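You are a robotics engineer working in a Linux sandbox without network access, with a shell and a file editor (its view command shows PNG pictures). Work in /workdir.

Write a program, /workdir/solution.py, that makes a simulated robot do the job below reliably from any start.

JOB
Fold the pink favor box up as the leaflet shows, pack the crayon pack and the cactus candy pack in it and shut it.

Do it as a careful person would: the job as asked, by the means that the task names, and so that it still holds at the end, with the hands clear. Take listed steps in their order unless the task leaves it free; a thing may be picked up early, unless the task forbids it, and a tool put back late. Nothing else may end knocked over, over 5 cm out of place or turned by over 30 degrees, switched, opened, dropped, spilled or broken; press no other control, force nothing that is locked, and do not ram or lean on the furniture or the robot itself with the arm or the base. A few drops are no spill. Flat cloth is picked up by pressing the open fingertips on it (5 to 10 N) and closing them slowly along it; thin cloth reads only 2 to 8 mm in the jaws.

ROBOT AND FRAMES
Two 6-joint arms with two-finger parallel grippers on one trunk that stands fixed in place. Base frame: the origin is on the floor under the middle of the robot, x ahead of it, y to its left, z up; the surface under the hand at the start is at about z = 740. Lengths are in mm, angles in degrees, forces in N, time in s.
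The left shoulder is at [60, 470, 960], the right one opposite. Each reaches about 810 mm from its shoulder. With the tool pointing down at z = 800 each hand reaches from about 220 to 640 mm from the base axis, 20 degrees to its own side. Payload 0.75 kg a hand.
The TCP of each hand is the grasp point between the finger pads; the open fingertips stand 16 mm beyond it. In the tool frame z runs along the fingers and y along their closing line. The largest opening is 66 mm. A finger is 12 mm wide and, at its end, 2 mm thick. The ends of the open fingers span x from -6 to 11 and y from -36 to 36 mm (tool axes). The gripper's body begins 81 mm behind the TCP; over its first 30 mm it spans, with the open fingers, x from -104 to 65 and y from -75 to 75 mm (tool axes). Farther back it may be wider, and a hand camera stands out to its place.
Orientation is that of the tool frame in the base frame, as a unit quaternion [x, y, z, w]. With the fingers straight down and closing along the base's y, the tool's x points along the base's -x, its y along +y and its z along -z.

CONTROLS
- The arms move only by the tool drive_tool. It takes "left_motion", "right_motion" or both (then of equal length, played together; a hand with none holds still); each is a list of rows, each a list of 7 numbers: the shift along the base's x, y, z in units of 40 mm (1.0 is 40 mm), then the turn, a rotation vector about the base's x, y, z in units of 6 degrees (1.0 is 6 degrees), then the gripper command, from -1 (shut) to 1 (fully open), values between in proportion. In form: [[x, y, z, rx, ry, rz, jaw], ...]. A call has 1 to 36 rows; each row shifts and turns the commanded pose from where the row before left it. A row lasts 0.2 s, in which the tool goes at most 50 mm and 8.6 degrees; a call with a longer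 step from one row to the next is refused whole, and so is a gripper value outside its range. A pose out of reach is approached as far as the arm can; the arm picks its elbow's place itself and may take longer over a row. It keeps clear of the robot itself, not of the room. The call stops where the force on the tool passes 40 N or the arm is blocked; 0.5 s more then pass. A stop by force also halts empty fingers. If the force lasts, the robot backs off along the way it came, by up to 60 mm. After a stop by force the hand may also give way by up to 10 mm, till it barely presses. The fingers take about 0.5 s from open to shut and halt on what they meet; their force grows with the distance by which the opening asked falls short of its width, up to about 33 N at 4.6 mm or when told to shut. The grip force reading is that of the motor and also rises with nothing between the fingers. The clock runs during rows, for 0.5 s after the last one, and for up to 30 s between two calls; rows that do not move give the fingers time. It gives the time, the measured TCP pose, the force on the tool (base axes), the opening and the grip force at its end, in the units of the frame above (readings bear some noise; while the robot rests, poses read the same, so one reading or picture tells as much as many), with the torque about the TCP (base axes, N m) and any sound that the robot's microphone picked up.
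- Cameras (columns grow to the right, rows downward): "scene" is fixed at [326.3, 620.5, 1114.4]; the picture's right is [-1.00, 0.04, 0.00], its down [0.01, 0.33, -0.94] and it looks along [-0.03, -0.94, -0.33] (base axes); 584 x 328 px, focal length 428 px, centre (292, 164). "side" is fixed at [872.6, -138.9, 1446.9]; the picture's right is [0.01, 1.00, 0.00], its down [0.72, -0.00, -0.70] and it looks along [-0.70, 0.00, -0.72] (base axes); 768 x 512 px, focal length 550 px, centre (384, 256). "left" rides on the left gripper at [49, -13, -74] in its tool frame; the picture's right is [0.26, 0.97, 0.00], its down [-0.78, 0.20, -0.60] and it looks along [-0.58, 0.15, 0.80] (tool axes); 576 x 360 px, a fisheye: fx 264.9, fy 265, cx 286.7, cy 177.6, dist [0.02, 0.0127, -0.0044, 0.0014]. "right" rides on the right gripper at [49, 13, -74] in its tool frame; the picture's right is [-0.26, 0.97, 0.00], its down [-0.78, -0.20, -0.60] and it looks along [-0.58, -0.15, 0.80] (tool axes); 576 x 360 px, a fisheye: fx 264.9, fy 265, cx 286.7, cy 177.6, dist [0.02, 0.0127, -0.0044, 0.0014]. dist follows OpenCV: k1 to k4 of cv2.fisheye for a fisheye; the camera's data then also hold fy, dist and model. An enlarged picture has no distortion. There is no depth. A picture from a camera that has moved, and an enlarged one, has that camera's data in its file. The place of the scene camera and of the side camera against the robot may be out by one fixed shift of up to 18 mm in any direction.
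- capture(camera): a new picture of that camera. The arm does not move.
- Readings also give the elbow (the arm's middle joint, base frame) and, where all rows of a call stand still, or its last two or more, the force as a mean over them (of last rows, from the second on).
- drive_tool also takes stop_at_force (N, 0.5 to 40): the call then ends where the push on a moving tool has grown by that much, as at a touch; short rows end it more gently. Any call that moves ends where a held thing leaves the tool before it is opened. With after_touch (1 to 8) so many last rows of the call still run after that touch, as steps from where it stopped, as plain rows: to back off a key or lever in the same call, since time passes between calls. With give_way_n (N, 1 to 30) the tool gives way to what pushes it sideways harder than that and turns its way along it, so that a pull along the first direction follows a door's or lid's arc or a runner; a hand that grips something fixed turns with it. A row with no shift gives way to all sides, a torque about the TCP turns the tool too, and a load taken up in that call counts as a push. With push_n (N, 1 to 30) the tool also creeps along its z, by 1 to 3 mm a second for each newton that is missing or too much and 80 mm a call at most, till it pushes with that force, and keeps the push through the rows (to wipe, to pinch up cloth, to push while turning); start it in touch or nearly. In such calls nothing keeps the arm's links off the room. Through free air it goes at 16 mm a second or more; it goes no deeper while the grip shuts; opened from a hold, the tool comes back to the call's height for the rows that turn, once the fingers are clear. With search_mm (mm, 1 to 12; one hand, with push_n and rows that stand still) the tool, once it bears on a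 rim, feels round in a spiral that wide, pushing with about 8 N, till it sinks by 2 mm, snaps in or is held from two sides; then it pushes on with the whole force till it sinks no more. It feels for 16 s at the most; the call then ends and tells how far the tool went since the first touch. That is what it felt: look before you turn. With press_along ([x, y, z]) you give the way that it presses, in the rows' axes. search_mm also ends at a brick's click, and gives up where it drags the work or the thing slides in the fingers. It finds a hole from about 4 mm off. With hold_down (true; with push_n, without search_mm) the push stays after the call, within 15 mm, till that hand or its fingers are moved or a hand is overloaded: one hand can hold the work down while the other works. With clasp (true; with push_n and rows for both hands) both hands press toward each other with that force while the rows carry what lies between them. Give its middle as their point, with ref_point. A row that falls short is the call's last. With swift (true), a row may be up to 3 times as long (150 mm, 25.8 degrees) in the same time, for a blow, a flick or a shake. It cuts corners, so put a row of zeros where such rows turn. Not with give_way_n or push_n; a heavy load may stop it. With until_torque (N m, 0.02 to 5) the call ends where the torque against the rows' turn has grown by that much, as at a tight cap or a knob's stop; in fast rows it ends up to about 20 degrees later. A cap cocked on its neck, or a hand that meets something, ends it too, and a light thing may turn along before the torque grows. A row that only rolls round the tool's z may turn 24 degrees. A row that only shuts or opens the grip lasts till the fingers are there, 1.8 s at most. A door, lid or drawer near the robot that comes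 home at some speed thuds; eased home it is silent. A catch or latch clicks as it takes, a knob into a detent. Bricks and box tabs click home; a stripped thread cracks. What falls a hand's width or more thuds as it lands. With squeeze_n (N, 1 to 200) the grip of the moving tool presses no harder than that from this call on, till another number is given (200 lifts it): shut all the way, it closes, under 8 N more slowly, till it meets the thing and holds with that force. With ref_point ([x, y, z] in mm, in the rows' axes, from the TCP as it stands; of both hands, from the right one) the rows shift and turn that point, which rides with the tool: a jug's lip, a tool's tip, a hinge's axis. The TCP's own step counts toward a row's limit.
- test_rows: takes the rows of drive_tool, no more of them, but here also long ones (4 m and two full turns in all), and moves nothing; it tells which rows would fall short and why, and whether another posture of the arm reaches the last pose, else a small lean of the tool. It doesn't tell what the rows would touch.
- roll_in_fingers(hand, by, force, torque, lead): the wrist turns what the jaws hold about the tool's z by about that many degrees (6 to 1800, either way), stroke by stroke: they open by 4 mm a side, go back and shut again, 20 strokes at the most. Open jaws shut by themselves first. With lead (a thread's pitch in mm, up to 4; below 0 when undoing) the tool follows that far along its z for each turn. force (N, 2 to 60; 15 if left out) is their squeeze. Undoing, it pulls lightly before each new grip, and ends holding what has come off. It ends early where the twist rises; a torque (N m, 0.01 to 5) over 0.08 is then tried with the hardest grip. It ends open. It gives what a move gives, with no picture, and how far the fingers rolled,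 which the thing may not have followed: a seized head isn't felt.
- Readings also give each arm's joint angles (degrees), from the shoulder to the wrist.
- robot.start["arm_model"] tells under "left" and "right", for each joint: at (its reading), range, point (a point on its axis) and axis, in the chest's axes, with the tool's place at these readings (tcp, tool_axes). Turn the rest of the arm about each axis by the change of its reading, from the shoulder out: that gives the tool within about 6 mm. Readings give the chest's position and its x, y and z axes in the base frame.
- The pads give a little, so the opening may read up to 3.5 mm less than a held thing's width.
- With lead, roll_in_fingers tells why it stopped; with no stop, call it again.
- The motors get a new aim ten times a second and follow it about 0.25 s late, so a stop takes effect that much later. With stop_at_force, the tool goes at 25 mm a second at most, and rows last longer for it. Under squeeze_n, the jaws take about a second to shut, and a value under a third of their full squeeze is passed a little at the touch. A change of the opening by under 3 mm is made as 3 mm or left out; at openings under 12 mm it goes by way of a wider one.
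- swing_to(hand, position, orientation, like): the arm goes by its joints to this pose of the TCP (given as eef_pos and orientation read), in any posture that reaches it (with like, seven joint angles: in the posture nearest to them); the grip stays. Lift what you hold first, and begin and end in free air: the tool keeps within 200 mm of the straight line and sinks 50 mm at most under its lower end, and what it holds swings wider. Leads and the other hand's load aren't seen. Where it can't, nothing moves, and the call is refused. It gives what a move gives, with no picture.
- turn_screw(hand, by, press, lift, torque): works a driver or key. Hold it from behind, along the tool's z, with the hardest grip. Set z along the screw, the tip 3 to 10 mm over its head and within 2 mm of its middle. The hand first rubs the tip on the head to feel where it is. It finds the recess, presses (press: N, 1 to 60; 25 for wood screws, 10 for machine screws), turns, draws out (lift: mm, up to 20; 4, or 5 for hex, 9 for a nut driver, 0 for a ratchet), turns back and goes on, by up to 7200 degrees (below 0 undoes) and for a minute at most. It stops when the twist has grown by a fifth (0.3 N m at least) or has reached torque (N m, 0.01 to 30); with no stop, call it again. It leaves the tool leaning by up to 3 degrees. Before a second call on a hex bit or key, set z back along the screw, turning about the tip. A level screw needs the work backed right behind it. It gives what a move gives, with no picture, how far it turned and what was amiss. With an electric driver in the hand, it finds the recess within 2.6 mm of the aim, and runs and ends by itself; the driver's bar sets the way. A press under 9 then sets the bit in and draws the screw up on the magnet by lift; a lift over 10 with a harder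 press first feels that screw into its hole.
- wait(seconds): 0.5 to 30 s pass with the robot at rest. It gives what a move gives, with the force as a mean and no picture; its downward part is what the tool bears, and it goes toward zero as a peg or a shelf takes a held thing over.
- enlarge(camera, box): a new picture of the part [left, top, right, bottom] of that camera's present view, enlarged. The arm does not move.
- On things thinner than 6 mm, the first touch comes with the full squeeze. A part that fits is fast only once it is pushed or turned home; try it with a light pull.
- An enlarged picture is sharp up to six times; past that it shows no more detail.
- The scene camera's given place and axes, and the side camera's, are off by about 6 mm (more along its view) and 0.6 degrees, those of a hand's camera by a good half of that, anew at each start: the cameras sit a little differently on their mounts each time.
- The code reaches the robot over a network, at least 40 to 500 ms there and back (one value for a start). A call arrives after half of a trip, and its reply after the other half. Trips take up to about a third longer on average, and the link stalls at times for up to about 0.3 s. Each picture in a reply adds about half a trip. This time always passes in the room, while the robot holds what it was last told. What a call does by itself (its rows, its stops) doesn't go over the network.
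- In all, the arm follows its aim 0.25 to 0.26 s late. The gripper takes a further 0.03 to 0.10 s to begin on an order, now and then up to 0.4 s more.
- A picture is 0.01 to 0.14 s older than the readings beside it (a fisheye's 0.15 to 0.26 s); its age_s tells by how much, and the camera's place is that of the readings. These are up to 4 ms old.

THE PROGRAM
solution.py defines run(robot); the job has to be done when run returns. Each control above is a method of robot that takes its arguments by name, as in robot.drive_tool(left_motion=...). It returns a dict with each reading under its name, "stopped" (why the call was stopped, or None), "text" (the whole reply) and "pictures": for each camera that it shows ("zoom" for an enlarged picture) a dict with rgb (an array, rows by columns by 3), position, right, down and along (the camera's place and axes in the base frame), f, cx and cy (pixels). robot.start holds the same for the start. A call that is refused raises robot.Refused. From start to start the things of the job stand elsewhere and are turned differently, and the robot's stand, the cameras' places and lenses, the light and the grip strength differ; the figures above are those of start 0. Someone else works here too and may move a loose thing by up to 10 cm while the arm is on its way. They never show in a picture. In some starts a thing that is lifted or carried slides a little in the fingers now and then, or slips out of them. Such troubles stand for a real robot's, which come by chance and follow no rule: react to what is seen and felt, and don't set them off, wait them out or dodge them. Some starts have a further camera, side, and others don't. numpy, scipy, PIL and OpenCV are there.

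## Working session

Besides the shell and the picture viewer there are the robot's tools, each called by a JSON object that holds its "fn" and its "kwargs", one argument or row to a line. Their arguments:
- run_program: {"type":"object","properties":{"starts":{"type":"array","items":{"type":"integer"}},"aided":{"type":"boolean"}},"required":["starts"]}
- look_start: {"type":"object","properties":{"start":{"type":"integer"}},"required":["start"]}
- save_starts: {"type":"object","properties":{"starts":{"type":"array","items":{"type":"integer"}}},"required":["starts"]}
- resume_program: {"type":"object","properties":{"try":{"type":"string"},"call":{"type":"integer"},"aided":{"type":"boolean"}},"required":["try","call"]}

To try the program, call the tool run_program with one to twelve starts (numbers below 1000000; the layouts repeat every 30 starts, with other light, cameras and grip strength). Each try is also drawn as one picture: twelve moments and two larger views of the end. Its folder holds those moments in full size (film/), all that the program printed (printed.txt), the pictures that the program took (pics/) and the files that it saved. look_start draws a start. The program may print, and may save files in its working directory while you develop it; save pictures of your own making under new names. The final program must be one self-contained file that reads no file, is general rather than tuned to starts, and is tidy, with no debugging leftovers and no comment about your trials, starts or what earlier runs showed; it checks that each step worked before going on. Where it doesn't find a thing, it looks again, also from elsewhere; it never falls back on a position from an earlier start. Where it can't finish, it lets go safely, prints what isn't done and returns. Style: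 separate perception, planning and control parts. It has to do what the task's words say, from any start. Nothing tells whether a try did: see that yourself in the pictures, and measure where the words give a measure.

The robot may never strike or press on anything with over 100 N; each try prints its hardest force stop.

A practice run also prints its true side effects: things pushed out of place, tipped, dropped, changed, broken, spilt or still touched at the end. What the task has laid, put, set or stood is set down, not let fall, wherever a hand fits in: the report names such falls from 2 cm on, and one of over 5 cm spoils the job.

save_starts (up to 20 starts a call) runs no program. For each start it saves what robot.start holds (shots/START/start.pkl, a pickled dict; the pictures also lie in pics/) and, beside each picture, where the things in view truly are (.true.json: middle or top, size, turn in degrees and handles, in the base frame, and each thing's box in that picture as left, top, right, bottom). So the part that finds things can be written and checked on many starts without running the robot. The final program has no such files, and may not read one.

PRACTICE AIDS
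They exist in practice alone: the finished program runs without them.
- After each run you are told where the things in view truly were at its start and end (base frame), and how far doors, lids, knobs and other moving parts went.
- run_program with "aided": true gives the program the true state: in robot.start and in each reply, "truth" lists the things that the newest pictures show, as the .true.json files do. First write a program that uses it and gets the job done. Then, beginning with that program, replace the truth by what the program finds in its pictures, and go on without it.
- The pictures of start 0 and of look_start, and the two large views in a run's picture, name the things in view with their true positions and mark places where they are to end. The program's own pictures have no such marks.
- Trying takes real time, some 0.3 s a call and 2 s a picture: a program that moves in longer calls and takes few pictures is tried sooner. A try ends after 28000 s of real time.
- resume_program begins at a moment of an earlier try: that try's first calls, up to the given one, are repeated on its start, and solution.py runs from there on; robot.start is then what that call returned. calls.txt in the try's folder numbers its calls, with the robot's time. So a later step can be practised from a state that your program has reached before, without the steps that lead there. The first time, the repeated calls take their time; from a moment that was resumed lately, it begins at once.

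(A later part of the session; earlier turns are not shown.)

```bash
cd /workdir && cat src/d_planning.py
```

```text
# =============================================================================
# Planning
# =============================================================================

BACKWARD, OUTWARD, INWARD = (1, 0, 0), (0, 1, 0), (0, -1, 0)


class Hand:
    """Makes one hand's waypoints.

    A place is (toward the lid, outward, up) in the box's frame; a lean holds the angles of `attitude`.
    """

    def __init__(self, arm, tracker):
        self.arm, self.tracker = arm, tracker
        self.name, self.side = arm.hand, SIDE[arm.hand]

    def vector(self, shift):
        return rot_z(self.tracker.place()[2]) @ (np.array(shift) * (1, self.side, 1))

    def point(self, place):
        return np.r_[self.tracker.place()[:2], TABLE] + self.vector(place)

    def to(self, *pose, **more):
        return Key(self.name, *pose, **more)

    def at(self, place, lean=None, opening=None, speed=150, **more):
        axes = lean and rot_z(self.tracker.place()[2]) @ attitude(self.name, *lean)
        return self.to(self.point(place), axes, opening, speed, **more)

    def by(self, shift, speed=150, **more):
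        return self.to(self.arm.aim()[0] + self.vector(shift), speed=speed, **more)

    def aside(self, lean=(20, 0, 90)):
        """Clear of the box, with the jaws open and the camera on it."""
        x, y, _ = self.tracker.place()
        position = np.clip(x - 10, 330, 390), y + 190 * self.side, TABLE + 115
        return self.to(position, attitude(self.name, *lean), OPEN, swing=True)

    def jaws(self, opening):
        return self.to(opening=opening)

    def push(self, force, **more):
        return self.to(force=-force * UP, **more)

    def pause(self, seconds):
        return self.to(rows=seconds / 0.2)

    def lift_off(self, height):
        """Ease off a push, rise straight up and open."""
        position = self.arm.pose()[0]
        return [self.to(position, force=0), self.to(position + 20 * UP, rows=1.5),
                self.to(position + height * UP, opening=OPEN)]

    def finger(self, place, lean, opening, other, speed=50, **more):
        """One fingertip at a place, with the second one toward `other`."""
        key = self.at(place, lean, opening, speed, **more)
        key.position += key.axes[:, 1] * np.sign(key.axes[:, 1] @ self.vector(other)) * opening / 2
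        return key

    def astride(self, angle, radius, out, back, up=0.52, speed=50, opening=OPEN, hinge=FLOOR_U, roll=None):
        """Jaws round the side edge of a panel that stands at `angle`, with the lower finger behind it."""
        roll = roll or min(angle, 105)
        body = self.vector((back, np.sqrt(1 - back ** 2 - up ** 2), up))
        normal = self.vector((-sin(roll), 0, cos(roll)))
        jaws = unit(normal - body * (normal @ body))
        place = self.point((hinge + radius * cos(angle), out, HALF_CARD + radius * sin(angle)))
        axes = np.c_[self.side * np.cross(jaws, body), -self.side * jaws, -body]
        return self.to(place + jaws * opening / 2 - HALF_CARD * normal, axes, opening, speed)

    def turned(self, key, place, angle):
        """A key carried along with a panel that folds toward the front about a crease at `place`."""
        hinge, turn = self.point(place), rotation(-self.side * angle * self.vector(OUTWARD))
        key.position, key.axes = hinge + turn @ (key.position - hinge), turn @ key.axes
        return key

    def with_lid(self, key, angle):
        """A key for the upright lid, carried along as the lid is lowered by `angle`."""
        return self.turned(key, (FLOOR_U, 0, HALF_CARD + WALL), angle)

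    def holds_two_layers(self):
        return 3.8 < self.arm.width < 9


class Job:
    """The steps of the job. Each one checks its result, raises Setback if it is amiss, and can be done again."""

    PARKING = np.array([500.0, 385.0])
    WORKPLACE = np.array([372.0, 0.0, 0.0])
    HOLDING = (20, 0, -90)

    def __init__(self, robot):
        self.tracker = Tracker()
        self.driver = Driver(robot, self.tracker)
        self.hands = {name: Hand(arm, self.tracker) for name, arm in self.driver.arms.items()}
        self.left, self.right = self.both = self.hands["left"], self.hands["right"]
        self.stand, self.table_edge = np.zeros((0, 2)), BASE_X
        self.packs = {}

    def steps(self):
        left, right = self.both
        return [("find the blank and the packs", self.survey),
                ("make room round the blank", self.make_room),
                ("lay the blank straight", self.straighten),
                ("lift the lid's edge", self.pry_wing),
                ("crease the front and the back wall", self.crease_walls),
                ("fold the front wall up", self.fold_front),
                ("fold the left ears in", self.fold_ears, left, right),
                ("fold the right ears in", self.fold_ears, right, left),
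                ("roll the left wall in and lock it", self.lock_side, left, self.close_left_side),
                ("roll the right wall in and lock it", self.lock_side, right, self.close_right_side),
                ("pack the crayons", self.pack, "crayon pack"),
                ("pack the candy", self.pack, "candy pack"),
                ("fold the lid's wings in", self.fold_wings),
                ("shut the lid", self.shut_lid),
                ("make sure that the wings are inside", self.check_wings)]

    # ---- shared moves

    def move(self, *keys, **options):
        self.driver.move(*keys, **options)

    def fold(self, name):
        return self.tracker.fold(name)

    def look(self, folds=None, slide=4.0):
        """Bring what is known up to date; `folds` are the angles that should have changed."""
        self.tracker.expect(folds or {})
        pictures = [self.driver.picture(hand) for hand in SIDE]
        pictures.append(self.driver.scene_picture(self.left.point((40, 0, 50)), 300))
        if self.tracker.update(pictures, slide)[1] < GOOD_FIT:
            raise Setback("the box does not look as it should")
        return pictures

    def approach(self, plan, folds=None):
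        """Go through the planned keys, look from there, and follow the box if it isn't where it was."""
        self.move(*plan(), free=True)
        for _ in range(3):
            self.look(folds)
            keys, folds = {key.hand: key for key in plan()}.values(), None
            off = max(np.linalg.norm(key.position - self.hands[key.hand].arm.aim()[0]) for key in keys)
            if off > 30:
                raise Setback("the box has been moved")
            self.move(*keys, exact=True)
            if off < 8:
                return

    def room(self, keys):
        return min(room(key.hand, key.position, key.axes, self.stand) for key in keys)

    def easiest(self, options):
        """The first list of keys that leaves the arm room, or else the one with the most room."""
        return max(options, key=lambda keys: min(self.room(keys), 0))

    def withdraw(self, hand):
        """Put down a pack, let go, draw the fingers out along their length and go aside."""
        if hand.arm.width - hand.arm.opening > 35:
            self.move(hand.to(np.r_[hand.arm.aim()[0][:2], TABLE + 80]), hand.at((-25, 50, 80)),
                      hand.at((-25, 240, 80)), hand.at((-25, 240, 6), speed=80))
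        position, axes = hand.arm.aim()
        back = position - 70 * axes[:, 2]
        high = np.r_[back[:2], max(back[2], TABLE + 130)]
        self.move(hand.push(0), hand.jaws(np.clip(hand.arm.width + 12, 38, OPEN)))
        self.move(hand.to(back, speed=70), hand.to(high), hand.to(hand.aside().position + 15 * UP), hand.aside(),
                  free=True, squeeze_n=200)

    def back_off(self):
        """Withdraw both hands; one that holds the box goes last."""
        for hand in sorted(self.both, key=lambda hand: hand.arm.width - hand.arm.opening > 1.2 or hand.arm.pressing):
            self.withdraw(hand)

    def recover(self):
        """After a setback, get clear and find out how the box is now."""
        self.back_off()
        self.look({name: angle for name, angle in self.tracker.folds().items()
                   if angle > 4 or not name.endswith(("top", "inner"))}, slide=20)

    def astray(self):
        """Whether the box has wandered too far for both hands to work on it."""
        return (np.abs(self.tracker.place() - self.WORKPLACE - (8, 0, 0)) > (28, 40, 13)).any()

    def bring_back(self, hand, yaw=0):
        """Carry the box to the workplace, with the hand that grips it."""
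        position, axes = hand.arm.aim()
        (x, y, _), turn = self.WORKPLACE, rot_z(yaw - self.tracker.place()[2])
        self.move(hand.to((x, y, TABLE) + turn @ (position - hand.point((0, 0, 0))), turn @ axes, speed=50))
        self.tracker.expect_place(x, y, yaw)
        self.look()

    # ---- finding things

    def survey(self):
        """Find the blank, and learn the errors of the arms and cameras by viewing it from several postures."""
        pictures = [self.driver.picture(hand) for hand in SIDE]
        unsighted = {p.camera for p in pictures if not self.tracker.sight_fingers(p)}
        found = self.tracker.find_blank(pictures + [self.driver.scene])
        x, y, _ = self.tracker.place()
        for out, height, lean in ((170, 240, (0, 0, 0)), (115, 110, (15, 0, -90)), (170, 90, (50, 0, 0)),
                                  (130, 90, (30, 0, 90)), (140, 120, (0, 0, 180, -8))):
            self.move(*[hand.to((np.clip(x, 330, 360), y / 2 + hand.side * out, TABLE + height),
                                attitude(hand.name, *lean), OPEN, swing=True) for hand in self.both], free=True)
            found = found or self.tracker.find_blank([self.driver.picture(hand) for hand in SIDE])
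            if found:
                views = self.look(slide=0.3)
                unsighted = {p.camera for p in views if p.camera in unsighted and not self.tracker.sight_fingers(p)}
                pictures += views
        if not found:
            raise Setback("the blank is not to be seen")
        self.stand = np.vstack([find_stand(self.tracker, picture) for picture in pictures[:4]])
        self.table_edge = min(find_table_edge(self.tracker, picture) for picture in pictures)
        for name in PACKS:
            self.spot(name, pictures, 30)

    def spot(self, name, pictures, tolerance):
        """Note where a pack is, if one of the pictures shows it whole."""
        seen = [pack for pack in (find_pack(self.tracker, p, name) for p in pictures) if pack and pack[2] < tolerance]
        if seen:
            self.packs[name] = min(seen, key=lambda pack: pack[2])[:2]
        return bool(seen)

    def search(self, name):
        """Look for a pack from several places above its side of the table."""
        hand = self.hands[PACKS[name][0]]
        for x, out, turn in ((400, 330, 180), (340, 330, 0), (420, 120, 0),
                             (380, 120, 180), (350, 480, 90), (520, 380, 90)):
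            axes = attitude(hand.name, turn=turn)
            self.move(hand.to((x, hand.side * out, TABLE + 240), axes, OPEN, swing=True), free=True)
            if self.spot(name, [self.driver.picture(hand.name)], 30):
                return
        raise Setback(f"the {name} is not to be seen")

    # ---- packs

    def pick(self, name, goal, goal_headings, pitches):
        """Grip a pack so that it can be set down at `goal`, and return the key for that."""
        hand = self.hands[PACKS[name][0]]

        def wrist_travel(keys):
            rolls = [hand.arm.joints[5]] + [arm_joints(key.hand, key.position, key.axes)[5] for key in keys]
            return np.abs(np.diff(rolls)).sum()

        def plan(middle, heading):
            options = []
            for pitch in pitches:
                lean = attitude(hand.name, 0, 0, 180, pitch)
                options += sorted(([hand.to(np.r_[middle, TABLE + 7], rot_z(heading + flip) @ lean, speed=80),
                                    hand.to(np.r_[goal, TABLE + 7], rot_z(turned) @ lean)]
                                   for flip in (0, 180) for turned in goal_headings), key=wrist_travel)
            return self.easiest(options)

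        near, misses = False, 0
        for _ in range(12):
            if name not in self.packs:
                self.search(name)
            expected = self.packs.pop(name)
            grip = plan(*expected)[0]
            if self.room([grip]) < -6:
                self.draw_out(name, expected[0])
                near = False
                continue
            aslant = misses % 4 * 10  # a view that has failed is taken from another angle
            above = grip.position + grip.axes @ ((4 + aslant, 0, -30) if near else (20 + 2 * aslant, 0, -100))
            self.move(hand.to(above, grip.axes, OPEN, swing=True), free=True, exact=near)
            seen = self.spot(name, [self.driver.picture(hand.name)], 16)
            off = np.linalg.norm(self.packs[name][0] - expected[0]) if seen else np.inf
            if near and off < 6:
                grip, goal = plan(*self.packs[name])
                self.move(grip, hand.pause(0.2), hand.to(opening=0, rows=0.01), hand.pause(1), squeeze_n=7)
                self.check_grip(name)
                return goal
            if near and not seen:
                self.packs[name] = expected
            near, misses = off < 30, misses + (not seen)
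        raise Setback(f"the {name} could not be made out")

    def draw_out(self, name, middle):
        """Press on a pack that lies where it can't be gripped, and draw it toward the open table."""
        hand = self.hands[PACKS[name][0]]
        top = np.r_[middle, TABLE + PACKS[name][3]]
        way = 70 * unit(np.r_[(420, 370 * hand.side) - middle, 0])
        axes = self.easiest([[hand.to(top - 15 * UP, attitude(hand.name, 0, back, turn))]
                             for back in (0, 15, -15, 30, -30) for turn in (0, 90, 180)])[0].axes
        self.move(hand.to(top + 60 * UP, axes, 0, swing=True), hand.to(top + 12 * UP), exact=True)
        self.driver.press([hand.name], 7, PACKS[name][3])
        self.move(hand.to(hand.arm.aim()[0] + way, speed=50))
        self.move(*hand.lift_off(70), free=True)

    def check_grip(self, name):
        hand, _, width, _ = PACKS[name]
        if not -6 < self.hands[hand].arm.width - width < 3:
            raise Setback(f"the {name} is not in the fingers")

    def make_room(self):
        """Set aside each pack that lies where the blank and the hands have to go."""
        for name, (side, length, width, _) in PACKS.items():
            hand = self.hands[side]
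            if name not in self.packs:
                self.search(name)
            middle, heading = self.packs[name]
            if hand.side * middle[1] - (length * abs(sin(heading)) + width * abs(cos(heading))) / 2 > 325:
                continue
            place = self.PARKING * (1, hand.side)
            goal = self.pick(name, place, (30 * hand.side, 210 * hand.side), (0, 15, -15, 30, -30))
            self.move(hand.by((0, 0, 15), 60), hand.to(goal.position + 15 * UP, goal.axes, swing=True), free=True)
< truncated lines 307-545 >
...       self.withdraw(left)
            self.look({"left outer": self.fold("left outer"), "back": 87, "right back ear": 170})
            raise
        finally:
            self.release_back_wall()

    def grip_back_wall(self):
        """While the left hand holds the floor, the right one raises the back wall and grips it with its ear."""
        left, right = self.both
        self.move(right.astride(24, 68, 70, 0.4, 0.45, 80), right.astride(60, 52, 70, 0.45, 0.42),
                  right.astride(96, 36, 70, 0.45, 0.42))
        self.move(right.astride(94, 36, 66, 0.3, 0.42, opening=40), right.astride(92, 36, 58, 0, 0.42, opening=30),
                  right.astride(91, 36, 58, 0, 0.42, opening=6, roll=90), right.jaws(0), right.pause(0.4),
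                  left.push(12))
        self.move(left.push(0), left.at((-25, 40, 115)), left.at((-25, 170, 115)), left.aside(), free=True)
        self.look({"back": 87, "right back ear": 170})
        if self.fold("back") < 72 or right.arm.width < 1:
            raise Setback("the back wall is not in the fingers")
        if self.astray():
            self.bring_back(right)

    def square_front_wall(self):
        """Push the front wall upright. It stays nearly so, and the side wall's top can then pass over its ear."""
        left = self.left

        def finger(u, up, speed):
            return left.finger((u, 15, up), self.HOLDING, 36, BACKWARD, speed)

        self.reach_in(left)
        self.move(finger(-82, 75, 150), finger(-82, 44, 80), finger(-52, 44, 40), left.pause(0.4), finger(-70, 46, 25))
        self.move(finger(-75, 100, 150), left.at((-25, 170, 120)), left.aside(), free=True)
        self.tracker.expect({"front": 86}, 3)

    def square_back_wall(self):
        """Turn the grip about the back wall's crease till that is nearly upright, for the side to lean on."""
        right = self.right
        for _ in range(2):
            short = np.clip(87.5 - self.fold("back"), -7, 7)
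            if abs(short) < 2.5:
                return
            upright = right.turned(right.to(*right.arm.aim(), rows=3), (FLOOR_U, 0, 0), short)
            self.move(right.push(6), upright, right.push(15))
            self.look({"back": 87})

    def release_back_wall(self):
        """Let go of the back wall; unless the left side keeps it up, it is let down along its arc."""
        right = self.right
        if self.side_stands(self.left):
            angle, away = 84, [right.by((0, 20, 25), 60), right.by((0, 90, 45), 80)]
        else:
            self.reach_in(self.left)
            self.hold_floor(self.left)
            angle, away = 42, [right.astride(*pose) for pose in ((90, 36, 66, 0.3, 0.42), (60, 52, 70, 0.45, 0.42),
                                                                 (26, 68, 70, 0.4, 0.45), (26, 68, 170, 0.4, 0.45, 80))]
        self.move(right.push(0), right.jaws(40), right.pause(0.2), *away,
                  right.at((10, 190, 115)), right.aside(), free=True)
        self.tracker.expect({"back": angle, "right back ear": 110})

    def close_right_side(self):
        """Hold the left wall, push the pried wing back, tip the box to get under the right side, and roll that in."""
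        left, right = self.both
        self.grip_left_wall()
        if self.fold("right outer") < 15:
            self.move(right.at((0, 150, 118), (50,), 0, swing=True), right.at((5, 106, 118)),
                      right.at((74, 106, 118), speed=70), right.pause(0.4),
                      right.at((30, 110, 118)), right.at((15, 160, 110)), free=True)
            self.tracker.expect({"right wing": 0, "lid": -2, "right back ear": 130})
        self.raise_side(right, -5, [self.on_left_wall(9, up=3)], [self.on_left_wall(-1), left.push(15)])
        for _ in range(3):
            if self.roll_side(right):
                break
        self.release_left_wall()

    def on_left_wall(self, tilt, opening=0, up=0):
        """The left jaws round the left wall, with the box tipped toward it by `tilt`."""
        place = (-10, 88 + 42 * sin(tilt) - 3 * cos(tilt), 42 * cos(tilt) + 3 * sin(tilt) + up)
        return self.left.at(place, (tilt, 0, 180, -10), opening, 50)

    def grip_left_wall(self):
        left = self.left
        self.approach(lambda: [left.at((-10, 85, 85), (0, 0, 180, -10), OPEN, swing=True)])
        self.move(self.on_left_wall(0, 40), left.jaws(0), left.pause(0.4))
        if self.astray():
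            self.bring_back(left)

    def release_left_wall(self):
        left = self.left
        self.move(left.push(0), left.jaws(40), left.by((0, 0, 50)), left.aside(), free=True)

    def keep_at_workplace(self):
        if self.astray():
            self.grip_left_wall()
            self.release_left_wall()

    def raise_side(self, hand, u, lift, lower):
        """Crease a side wall: a finger gets under it between the other hand's `lift` and `lower` keys."""
        def under(angle, radius=95, speed=60, **more):
            place = (u * max(0, 1 - angle / 60), FLOOR_V + radius * cos(angle), max(5, HALF_CARD + radius * sin(angle)))
            return hand.finger(place, (50,), OPEN, INWARD, speed, **more)

        if self.fold(f"{hand.name} outer") > 32:
            self.move(*lower)
            return
        self.approach(lambda: [under(15, 145, 150, swing=True)])
        self.move(under(0, 135, 80), exact=True)
        self.move(*lift)
        self.move(under(0, 92, 50))
        self.move(*lower)
        self.move(*[under(angle) for angle in (15, 30, 50, 70, 85, 98)])
        self.move(under(80, speed=90), under(55, speed=90), under(45, 150, 120))
        self.tracker.expect({f"{hand.name} outer": 44})

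    def roll_side(self, hand):
        """Roll a side wall over its ears, pinch it flat and draw it down so that its tabs enter the floor.

        A straight wall is pushed over by one finger; one that is curled already is wrapped by both.
        """
        outer, top, inner = (f"{hand.name} {part}" for part in ("outer", "top", "inner"))
        curl = self.fold(top) + self.fold(inner)

        def finger(out, up, lean, opening=OPEN, speed=40, **more):
            return hand.finger((0, out, up), (lean, 0, 180, -10), opening, OUTWARD, speed, **more)

        def behind(angle, bend, lean, along, gap=0, speed=40, **more):
            place = outer_face("left inner", along, 0, {"left outer": angle, "left top": max(bend, curl)}, gap)
            return finger(*place[1:], lean, OPEN, speed, **more)

        self.driver.heard = ""
        if curl < 75:
            self.approach(lambda: [behind(42, 2, 8, 45, 40, 150, swing=True), behind(42, 2, 8, 40, 20, 80)],
                          {outer: 44})
            sweep = [behind(60, 5, 14, 30, 12), behind(80, 8, 17, 15, 4), behind(90, 35, 17, 14),
                     behind(90, 70, 12, 15, speed=30), finger(65, 50, 3, speed=30)]
        else:
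            self.approach(lambda: [finger(80, 100, 17, speed=120, swing=True)])
            sweep = [finger(66, 57, 17), finger(57, 58, 17), finger(42, 65, 17), finger(25, 68, 17),
                     finger(47, 60, 17, 44), finger(51, 47, 8, 42)]
        self.tracker.expect({top: 30, inner: 40})
        self.move(*sweep)
        self.move(finger(62, 36, -2, 33), finger(62, 9, -3, 33))
        self.move(finger(85, 10, -3, 0), hand.pause(0.4))
        self.move(hand.pause(0.6), finger(85, 4, -3, 0), hand.push(14, rows=3), squeeze_n=6)
        self.move(hand.push(0), finger(65, 8, -3, 40), finger(65, 65, -3, 40, 100), finger(60, 95, -3, OPEN, 100),
                  squeeze_n=200)
        self.look({outer: 90, top: 82, inner: 98})
        if not self.side_stands(hand):
            self.look({top: 40, inner: 62})
        return self.side_stands(hand)

    # ---- packing

    def pack(self, name):
        """Carry a pack low over the table, lift it over the wall in front of the wing and set it on the floor."""
        hand, width = self.hands[PACKS[name][0]], PACKS[name][2]
        lean = (0, 0, 180, -12)
        self.keep_at_workplace()
        self.pick(name, hand.point((3, 29, 0))[:2], self.tracker.place()[2:], (-12,))
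        self.move(hand.by((0, 0, 15), 60), hand.at((-15, 190, 22), lean, swing=True), free=True)
        self.look()
        self.check_grip(name)
        self.move(hand.at((-20, 150, 78), lean), hand.at((-20, 50, 78)), hand.at((3, 29, 78)), exact=True)
        self.check_grip(name)
        self.move(hand.at((3, 29, 9), speed=80), hand.pause(0.4), hand.jaws(width + 8))
        self.move(hand.at((3, 29, 70)), hand.at((-10, 29, 100), opening=OPEN), free=True, squeeze_n=200)
        pictures = self.look()
        self.move(hand.at((-20, 170, 110)), hand.aside(), free=True)
        if max(area_in_box(self.tracker, picture, name) for picture in pictures) < 1200:
            raise Setback(f"the {name} is not in the box")

    # ---- the lid

    def pinch_wing(self, hand, lean, sweep, height):
        """Sweep a wing round the lid's edge and pinch it against the lid.

        The box turns along in the other hand's grip, so each part of the arc is aimed anew.
        """
        wing = f"{hand.name} wing"

        def finger(u, out, opening, speed=60, up=sweep, **more):
            return hand.with_lid(hand.finger((u, out, up), lean, opening, BACKWARD, speed, **more), self.fold("lid"))

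        for _ in range(3):
            closing, pinch = finger(36, 50, 30, up=height), finger(54, 50, 0, up=height)
            if self.fold(wing) > 55:
                self.move(finger(23, 150, 46, 120, swing=True), free=True)
            else:
                self.move(finger(82, 150, 1, 120, swing=True), finger(80, 109, 1, 100), free=True)
                self.move(finger(50, 108, 20))
                for angle, opening in ((35, 30), (48, 40), (62, 46), (80, 46)):
                    self.move(finger(FLOOR_U - 33 * sin(angle), 75 + 33 * cos(angle), opening))
                    self.look({wing: angle}, slide=10)
            self.move(finger(23, 72, 46), finger(27, 59, 40), closing)
            self.move(pinch, hand.pause(0.4))
            if hand.holds_two_layers():
                return
            self.move(hand.jaws(40), hand.by((0, 110, 10), 80), free=True)
            self.look({wing: 45}, slide=10)
        raise Setback("the wing was not caught")

    def check_pinch(self, hand):
        """Feel a pinch once the other hand has let go; till then a wing that lies askew can pass for a folded one."""
        self.look({f"{hand.name} wing": 170 if hand.holds_two_layers() else 10}, slide=10)
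        if not hand.holds_two_layers():
            raise Setback(f"the {hand.name} wing is not folded")

    def fold_wings(self):
        """Each hand holds the lid while the other folds a wing; the left one keeps its pinch."""
        left, right = self.both
        if self.fold("right wing") < 30:
            self.keep_at_workplace()
        self.approach(lambda: [left.at((56, 170, 120), (70, 0, -90), OPEN, swing=True),
                               right.at((40, 185, 125), (70, 0, 90), OPEN, swing=True)])
        if self.fold("left wing") > 55:
            self.move(right.at((0, 130, 60), (40,), 0, swing=True), right.at((0, 94, 35), speed=60), free=True)
            self.pinch_wing(left, (70, 0, -90), 122, 128)
        else:
            self.move(left.at((56, 150, 116), opening=50), left.at((56.5, 48, 116), speed=90),
                      left.jaws(0), left.pause(0.4), right.at((80, 170, 120), opening=0))
            if not 0.8 < left.arm.width < 4:
                raise Setback("the lid is not in the fingers")
            self.pinch_wing(right, (70, 0, 90), 116, 116)
            self.move(left.jaws(40), left.by((0, 105, 0)), free=True)
            self.check_pinch(right)
            self.pinch_wing(left, (70, 0, -90), 122, 128)
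            self.move(right.by((-10, 2, 0), 60, opening=50), right.by((-14, 50, 12), 80, opening=OPEN))
        self.move(right.at((40, 150, 145), opening=OPEN), free=True)
        self.tracker.expect({"right wing": 100})
        self.check_pinch(left)

    def shut_lid(self):
        """Tilt the lid, bend its flap under, let that dip behind the front wall, and press the lid down."""
        left, right = self.both

        def lid(angle, **more):
            return left.with_lid(left.at((54, 50, 128), (70, 0, -90), 0, 70, **more), angle)

        def tuck(u, up, pitch=-15, speed=60, **more):
            return right.finger((u, -15, up), (12, 0, -90, pitch), OPEN, BACKWARD, speed, **more)

        if left.arm.opening > 0:
            self.fold_wings()
        self.bring_back(left, -7)
        self.move(*map(lid, np.linspace(self.fold("lid"), 48, 5)[1:]), right.at((0, 160, 190)))
        self.look({"lid": 48})
        self.move(tuck(-48, 185, -5, 150, swing=True), tuck(-53, 158, -10), free=True)
        self.move(tuck(-62, 125), tuck(-60, 95), tuck(-50, 75), tuck(-20, 80))
        self.move(tuck(-30, 70, rows=3), tuck(-40, 60, rows=3), lid(58, rows=3), lid(68, rows=3))
        self.move(tuck(-66, 72), tuck(-70, 110), free=True)
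        self.look({"lid": 68, "tuck": 103}, slide=10)
        if self.fold("tuck") < 80:
            raise Setback("the flap is not behind the front wall")
        self.move(right.at((-30, 0, 125)), right.at((-30, 0, 115), (0, 0, -90), 0), right.at((-30, 0, 86), speed=60))
        position, axes = left.arm.aim()
        self.move(left.jaws(16), left.pause(0.2), left.to(position - 80 * axes[:, 2], speed=70))
        self.move(right.at((-30, 0, 60), speed=40), right.push(15), right.pause(1))
        self.move(right.push(0), right.at((-30, 25, 120)), right.at((-30, 150, 130)), right.aside(),
                  left.aside(), free=True)
        self.look({"lid": 90, "tuck": 90, "left wing": 100})
        if self.fold("lid") < 82:
            raise Setback("the lid does not stay shut")

    def check_wings(self):
        """Look from above, where a wing that was left outside shows against the table."""
        self.move(*[hand.at((-15, 115, 150), (0,), OPEN, swing=True) for hand in self.both], free=True)
        self.look({"left wing": 100, "right wing": 100})
        self.move(*[hand.aside() for hand in self.both], free=True)
        if min(self.fold("left wing"), self.fold("right wing")) < 60:
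            raise Setback("a wing sticks out")


def run(robot):
    """Take the steps in their order, each one up to five times."""
    job = Job(robot)
    steps, setbacks = job.steps(), []
    while steps and len(setbacks) < 5:
        _, step, *arguments = steps[0]
        try:
            if setbacks:
                job.recover()
            step(*arguments)
            steps, setbacks = steps[1:], []
        except (Setback, robot.Refused, np.linalg.LinAlgError) as setback:
            setbacks.append(setback)
    if steps:
        with suppress(Setback):
            job.back_off()
        print(f"Gave up, as {setbacks[-1]}. Not done: {'; '.join(step[0] for step in steps)}.")
```

```bash
cd /workdir && sed -n 305,548p src/d_planning.py
```

```text
            goal = self.pick(name, place, (30 * hand.side, 210 * hand.side), (0, 15, -15, 30, -30))
            self.move(hand.by((0, 0, 15), 60), hand.to(goal.position + 15 * UP, goal.axes, swing=True), free=True)
            self.check_grip(name)
            self.move(hand.to(goal.position - UP, speed=40), hand.pause(0.2), hand.jaws(OPEN))
            self.move(hand.to(goal.position + 70 * UP), hand.aside(), squeeze_n=200)
            self.packs[name] = place, 30 * hand.side

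    # ---- the flat blank

    def short_of_stand(self, x):
        """This x for the flat blank, or a lesser one at which its flap stays clear of the leaflet's stand."""
        ahead = np.sort(self.stand[np.abs(self.stand[:, 1]) < 90, 0])
        foot = ahead[10:].min(initial=np.inf)  # the nearest few points may be noise
        return np.clip(foot - 276, 285, x)

    def straighten(self):
        self.slide(np.array([self.short_of_stand(316), 5, 0]))

    def slide(self, goal, slack=1.0):
        """Press on both side walls and draw the blank to a place (x, y, yaw)."""
        def way(hand):
            start, options = self.tracker.place(), []
            rows = max(np.abs((goal - start) / (60, 60, 30)).max(), 0.5)
            for u, out, back in product((0, 35, 82), (6, 14, 22, 30), (0, 10, 20)):
                options.append([hand.to((x, y, TABLE) + rot_z(yaw) @ (u, 115 * hand.side, 0),
                                        attitude(hand.name, out, back, -hand.side * yaw), rows=rows)
                                for x, y, yaw in np.linspace(start, goal, 7)])
            return self.easiest(options)

        def above(height, opening, **more):
            return [hand.to(key.position + height * UP, key.axes, opening, **more)
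                    for hand in self.both for key in way(hand)[:1]]

        for attempt in range(6):
            if np.abs((goal - self.tracker.place()) / (7, 15, 4)).max() < slack + attempt / 10:
                return
            if attempt == 0:
                self.approach(lambda: above(60, OPEN, swing=True))
            self.move(*above(20, 0), *above(12, 0), free=True)
            self.driver.press(SIDE, 12)
            keys = way(self.left) + way(self.right)
            for key in keys:
                key.position[2] = self.hands[key.hand].arm.aim()[0][2]
            strain = np.array([hand.arm.miss() for hand in self.both])
            self.move(*keys)
            lags = np.clip(strain - [hand.arm.miss() for hand in self.both], -12, 12)
            self.move(*[hand.to(hand.arm.aim()[0] + (lag[0], lags[:, 1].mean(), 0), speed=50)
                        for hand, lag in zip(self.both, lags)])
            self.move(*[key for hand in self.both for key in hand.lift_off(58)], free=True)
            self.tracker.expect_place(*goal)
            self.look()
        raise Setback("the blank does not follow the fingers")

    def pry_wing(self):
        """Draw the right wing's edge against a fingertip that stands on the table, and raise it with that finger."""
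        left, right = self.both
        u, edge, span = 178, 122.6, 46
        if self.fold("right wing") > 7:
            return
        self.approach(lambda: [right.finger((u, edge + 6, 45), (10,), OPEN, INWARD, 150, swing=True),
                               left.at((u, 60, 45), (35, 0, 90), OPEN, swing=True)])
        self.move(right.finger((u, edge + 6, 10), (10,), OPEN, INWARD, 120), left.at((u, 60, 12)), exact=True)
        self.driver.press(["right"], 10, 0)
        self.driver.press(["left"], 14)
        sunk = right.arm.miss()[2]
        self.move(left.by((0, -18, 0), 30), right.pause(0.6), right.by((0, -6, sunk), rows=1, force=0))
        self.move(*[right.by((0, -6 - span * (1 - cos(a)), sunk + 1.3 * span * sin(a)), 25) for a in range(0, 46, 5)])
        self.move(right.by((0, 35, 5), 60), right.by((-10, 55, 40)),
                  left.pause(0.2), left.push(0), left.by((0, 0, 50)), free=True)
        self.look({"right wing": 14})
        if self.fold("right wing") < 7:
            raise Setback("the wing lies flat")

    def crease_walls(self):
        """Lift the lid twice: with the front wall held down, then with the floor held down."""
        left, right = self.both
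        holding = (0, 0, 180, 15)
        if self.creased():
            return
        if self.tracker.place()[0] < self.table_edge + 80:  # the front wall needs the table under it
            self.slide(np.array([self.short_of_stand(min(self.table_edge + 95, self.WORKPLACE[0])), 0, 0]))
        self.move(left.at((-40, 20, 70), (10, 0, 135), OPEN, swing=True),
                  right.finger((172, 160, 60), (56,), OPEN, INWARD, 150, swing=True), free=True)
        self.approach(lambda: [left.at((-69, -30, 40), holding),
                               right.finger((172, 140, 25), (56,), OPEN, INWARD, 100)])
        self.move(left.at((-69, -30, 12)), right.finger((172, 132, 5), (56,), OPEN, INWARD, 60), exact=True)
        self.driver.press(["left"], 19)
        self.move(*[right.finger(place, (56,), OPEN, INWARD, 40) for place in ((172, 90, 5), (170, 62, 10))])
        self.move(*[right.astride(angle, 222, 60, back, speed=90, hinge=-FLOOR_U)
                    for angle, back in ((10, 0.1), (25, 0.2), (40, 0.3), (55, 0.35))], right.pause(1))
        self.move(*[right.astride(angle, 222, 60, back, speed=110, hinge=-FLOOR_U)
                    for angle, back in ((40, 0.3), (25, 0.2), (10, 0.15))])
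        u = max(-32, 272 - self.tracker.place()[0])
        self.move(left.push(0), left.by((0, 0, 45)), left.at((u, 10, 55), (20, 0, 110), 40),
                  left.at((u, 10, 15), (25, 0, 90)), free=True)
        self.driver.press(["left"], 20)
        self.move(*[right.astride(*pose, speed=70) for pose in
                    ((45, 95, 58, 0.35), (70, 75, 55, 0.4), (85, 55, 50, 0.4), (80 - 0.7 * u, 47, 50, 0.4))],
                  right.pause(1))
        self.move(right.astride(70, 55, 62, 0.35, 0.4, 80), right.astride(38, 65, 64, 0.35, 0.42, 80))
        self.move(left.push(0), left.by((0, 0, 50)), left.at((-20, 130, 70), opening=OPEN),
                  right.astride(38, 70, 160, 0.35, 0.42, 100), right.at((0, 170, 80), (25, 0, 40)), free=True)
        self.look({"front": 8, "back": 38, "lid": 0}, slide=10)
        if not self.creased():
            raise Setback("the walls are not creased")

    def creased(self):
        return self.fold("front") > 10 and self.fold("back") > 26

    # ---- walls and ears

    def fold_front(self):
        """Hook the front wall far over the floor and keep it there, so that it springs back to upright."""
        left, right = self.both
        lean = (0, -10, -90)

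        def edge(angle):
            place = outer_face("front", 54.2, -26, {"front": angle}) + (14, 0, -12)
            return left.finger(place, lean, OPEN, BACKWARD, 30)

        def face(angle, opening, speed=50):
            return left.finger(outer_face("front", 44, -26, {"front": angle}),
                               (min(25, 0.6 * (angle - 50)), -10, -90), opening, BACKWARD, speed)

        self.slide(self.WORKPLACE)
        self.move(left.finger((-100, 60, 70), lean, OPEN, BACKWARD, 150, swing=True),
                  right.at((20, 80, 70), (37, 0, 90), OPEN, swing=True), free=True)
        self.approach(lambda: [left.finger((-117, 26, 40), lean, OPEN, BACKWARD, 150), right.at((28, 60, 40))])
        self.move(left.finger((-115, 26, 6), lean, OPEN, BACKWARD, 100), right.at((28, 44, 12), opening=36), exact=True)
        self.driver.press(["right"], 18)
        self.move(*map(edge, (19, 25, 30, 40, 50)))
        self.move(*[face(*step) for step in ((73, 60), (88, 50), (105, 40), (125, 35), (136, 30))], face(150, 30, 20))
        for angle in (156, 160, 163, 166):
            if left.arm.pose()[0][2] > TABLE + 27 and max(left.arm.load, right.arm.load) < 30:
                self.move(face(angle, 30, 15))
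        self.move(left.pause(5))
        self.move(*[face(angle, 45, speed) for angle, speed in ((150, 70), (120, 70), (95, 40), (70, 30))],
                  left.finger((-75, 56, 80), (25, -10, -90), 45, BACKWARD, 100))
        self.move(left.at((-60, 128, 95), opening=OPEN),
                  right.push(0), right.at((25, 75, 70)), right.at((-10, 150, 90), (25, 0, 90), OPEN), free=True)
        self.look({"front": 87, "left front ear": -12, "right front ear": -12})
        if self.fold("front") < 81:
            raise Setback("the front wall does not stand")

    def hold_floor(self, hand):
        """Press the floor down, with a finger that keeps the front wall from tipping inward."""
        self.move(hand.at((-19, 30, 65), opening=26), hand.at((-22, 12, 10)), free=True)
        self.driver.press([hand.name], 20)

    def reach_in(self, hand):
        """Come to rest above the floor, clear of the walls, and look."""
        self.approach(lambda: [hand.aside(self.HOLDING), hand.at((-25, 42, 115), self.HOLDING)])

    def fold_ears(self, hand, helper):
        """Sweep and pinch the front ear, then scoop the back ear over."""
        front_ear, back_ear = f"{hand.name} front ear", f"{hand.name} back ear"

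        def front(along, out, inside, opening, speed, pitch=-12):
            place = outer_face("front", along, -out, {"front": self.fold("front")}, -HALF_CARD - inside)
            return hand.at(place, (8, 0, -90, pitch), opening, speed)

        def back(angle, along=36, gap=0, speed=50, **more):
            folds = {"back": self.fold("back"), "left back ear": angle}
            place = outer_face("left back ear", along, -28 - max(gap, 0) / 2, folds, gap)
            return hand.finger(place, (50, 0, 0, -20), OPEN, INWARD, speed, **more)

        self.slide(self.WORKPLACE, 2.5)
        self.move(hand.aside((8, 0, -90, -12)), helper.aside(self.HOLDING), free=True)
        self.approach(lambda: [front(80, 128, -20, OPEN, 150), helper.at((-10, 42, 90), self.HOLDING, OPEN)])
        self.hold_floor(helper)
        if self.fold(front_ear) < 70:
            self.move(front(65, 74, -22, 0, 120, -8), front(27, 74, -22, 0, 100, -8), front(22, 116, -20, 0, 80, -8),
                      front(16, 118, 12, 56, 50), front(20, 85, 10, 52, 60), front(22, 54, 6, 42, 60))
            self.move(front(22, 54, 8, 6, 50), hand.pause(0.2))
            if hand.arm.width > 11:
                raise Setback("the ear has jammed")
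            self.move(front(22, 56, 24, 40, 50), front(35, 106, 24, 45, 70), front(90, 125, 20, 45, 150))
            self.tracker.expect({front_ear: 91})
        if self.fold(back_ear) < 70:
            self.approach(lambda: [back(0, 75, -55, 150, swing=True), back(0, 66, 12, 80)])
            self.move(back(0, 38, 12), *[back(angle) for angle in (30, 60, 90, 120, 150, 175)], back(175, gap=-5))
            self.move(*[back(angle, speed=80) for angle in (150, 120, 80)], back(70, 80, speed=120))
            self.tracker.expect({back_ear: 91})
        if hand is self.left:
            self.move(helper.push(0), helper.at((-10, 42, 90)), helper.at((-10, 150, 100), opening=OPEN),
                      hand.aside(), free=True)
        self.look()
        if min(self.fold(front_ear), self.fold(back_ear)) < 70:
            raise Setback("an ear stands out")

    # ---- side walls

    def lock_side(self, hand, close):
        """Roll a side wall in unless it stands, and press on it till its tabs have clicked into the floor."""
        if not self.side_stands(hand):
            close()
            self.look()
        if not self.side_stands(hand):
            raise Setback(f"the {hand.name} wall has sprung open")
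        self.press_rim(hand)
        if self.driver.heard.count("click") < 2:
            raise Setback("the tabs have not clicked")
        parts = "outer", "top", "inner", "back ear", "front ear"
        self.tracker.expect({f"{hand.name} {part}": 90 for part in parts}, 1)
        self.look()

    def press_rim(self, hand):
        """Press on the inner edge of a side wall's top, and farther out if the fingers slide off that."""
        for out in (77.5, 79.5, 81.5):
            self.move(hand.at((-10, out, 90), (-5, 0, 90, -8), 0), hand.at((-10, out, 66)), exact=True)
            self.driver.press([hand.name], 24, 58)
            borne = hand.arm.pose()[0][2] > TABLE + 45
            self.move(hand.push(0), hand.at((-10, out, 85)), hand.at((-10, 150, 110)), hand.aside(), free=True)
            if borne:
                return
            self.look()
        raise Setback(f"the fingers slide off the {hand.name} wall")

    def side_stands(self, hand):
        return self.fold(f"{hand.name} outer") > 78

    def close_left_side(self):
        """Hold the back wall upright, lift the box by it to get under the left side, and roll that in."""
        left, right = self.both
        if not left.arm.force.any():
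            if self.fold("left outer") < 15:
                self.slide(self.WORKPLACE, 2.5)
            self.move(right.aside(), free=True)
            self.reach_in(left)
            self.hold_floor(left)
        self.approach(lambda: [right.astride(60, 90, 170, 0.4, 0.5, 150), right.astride(24, 68, 160, 0.4, 0.45, 120)])
        try:
            self.grip_back_wall()
            self.raise_side(left, 28, [right.by((0, 0, 22), 40)], [right.by((0, 0, 0), 40), right.push(15)])
            for _ in range(3):
                self.square_front_wall()
                self.square_back_wall()
                if self.roll_side(left):
                    break
        except Setback:
            self.withdraw(left)
            self.look({"left outer": self.fold("left outer"), "back": 87, "right back ear": 170})
            raise
        finally:
```

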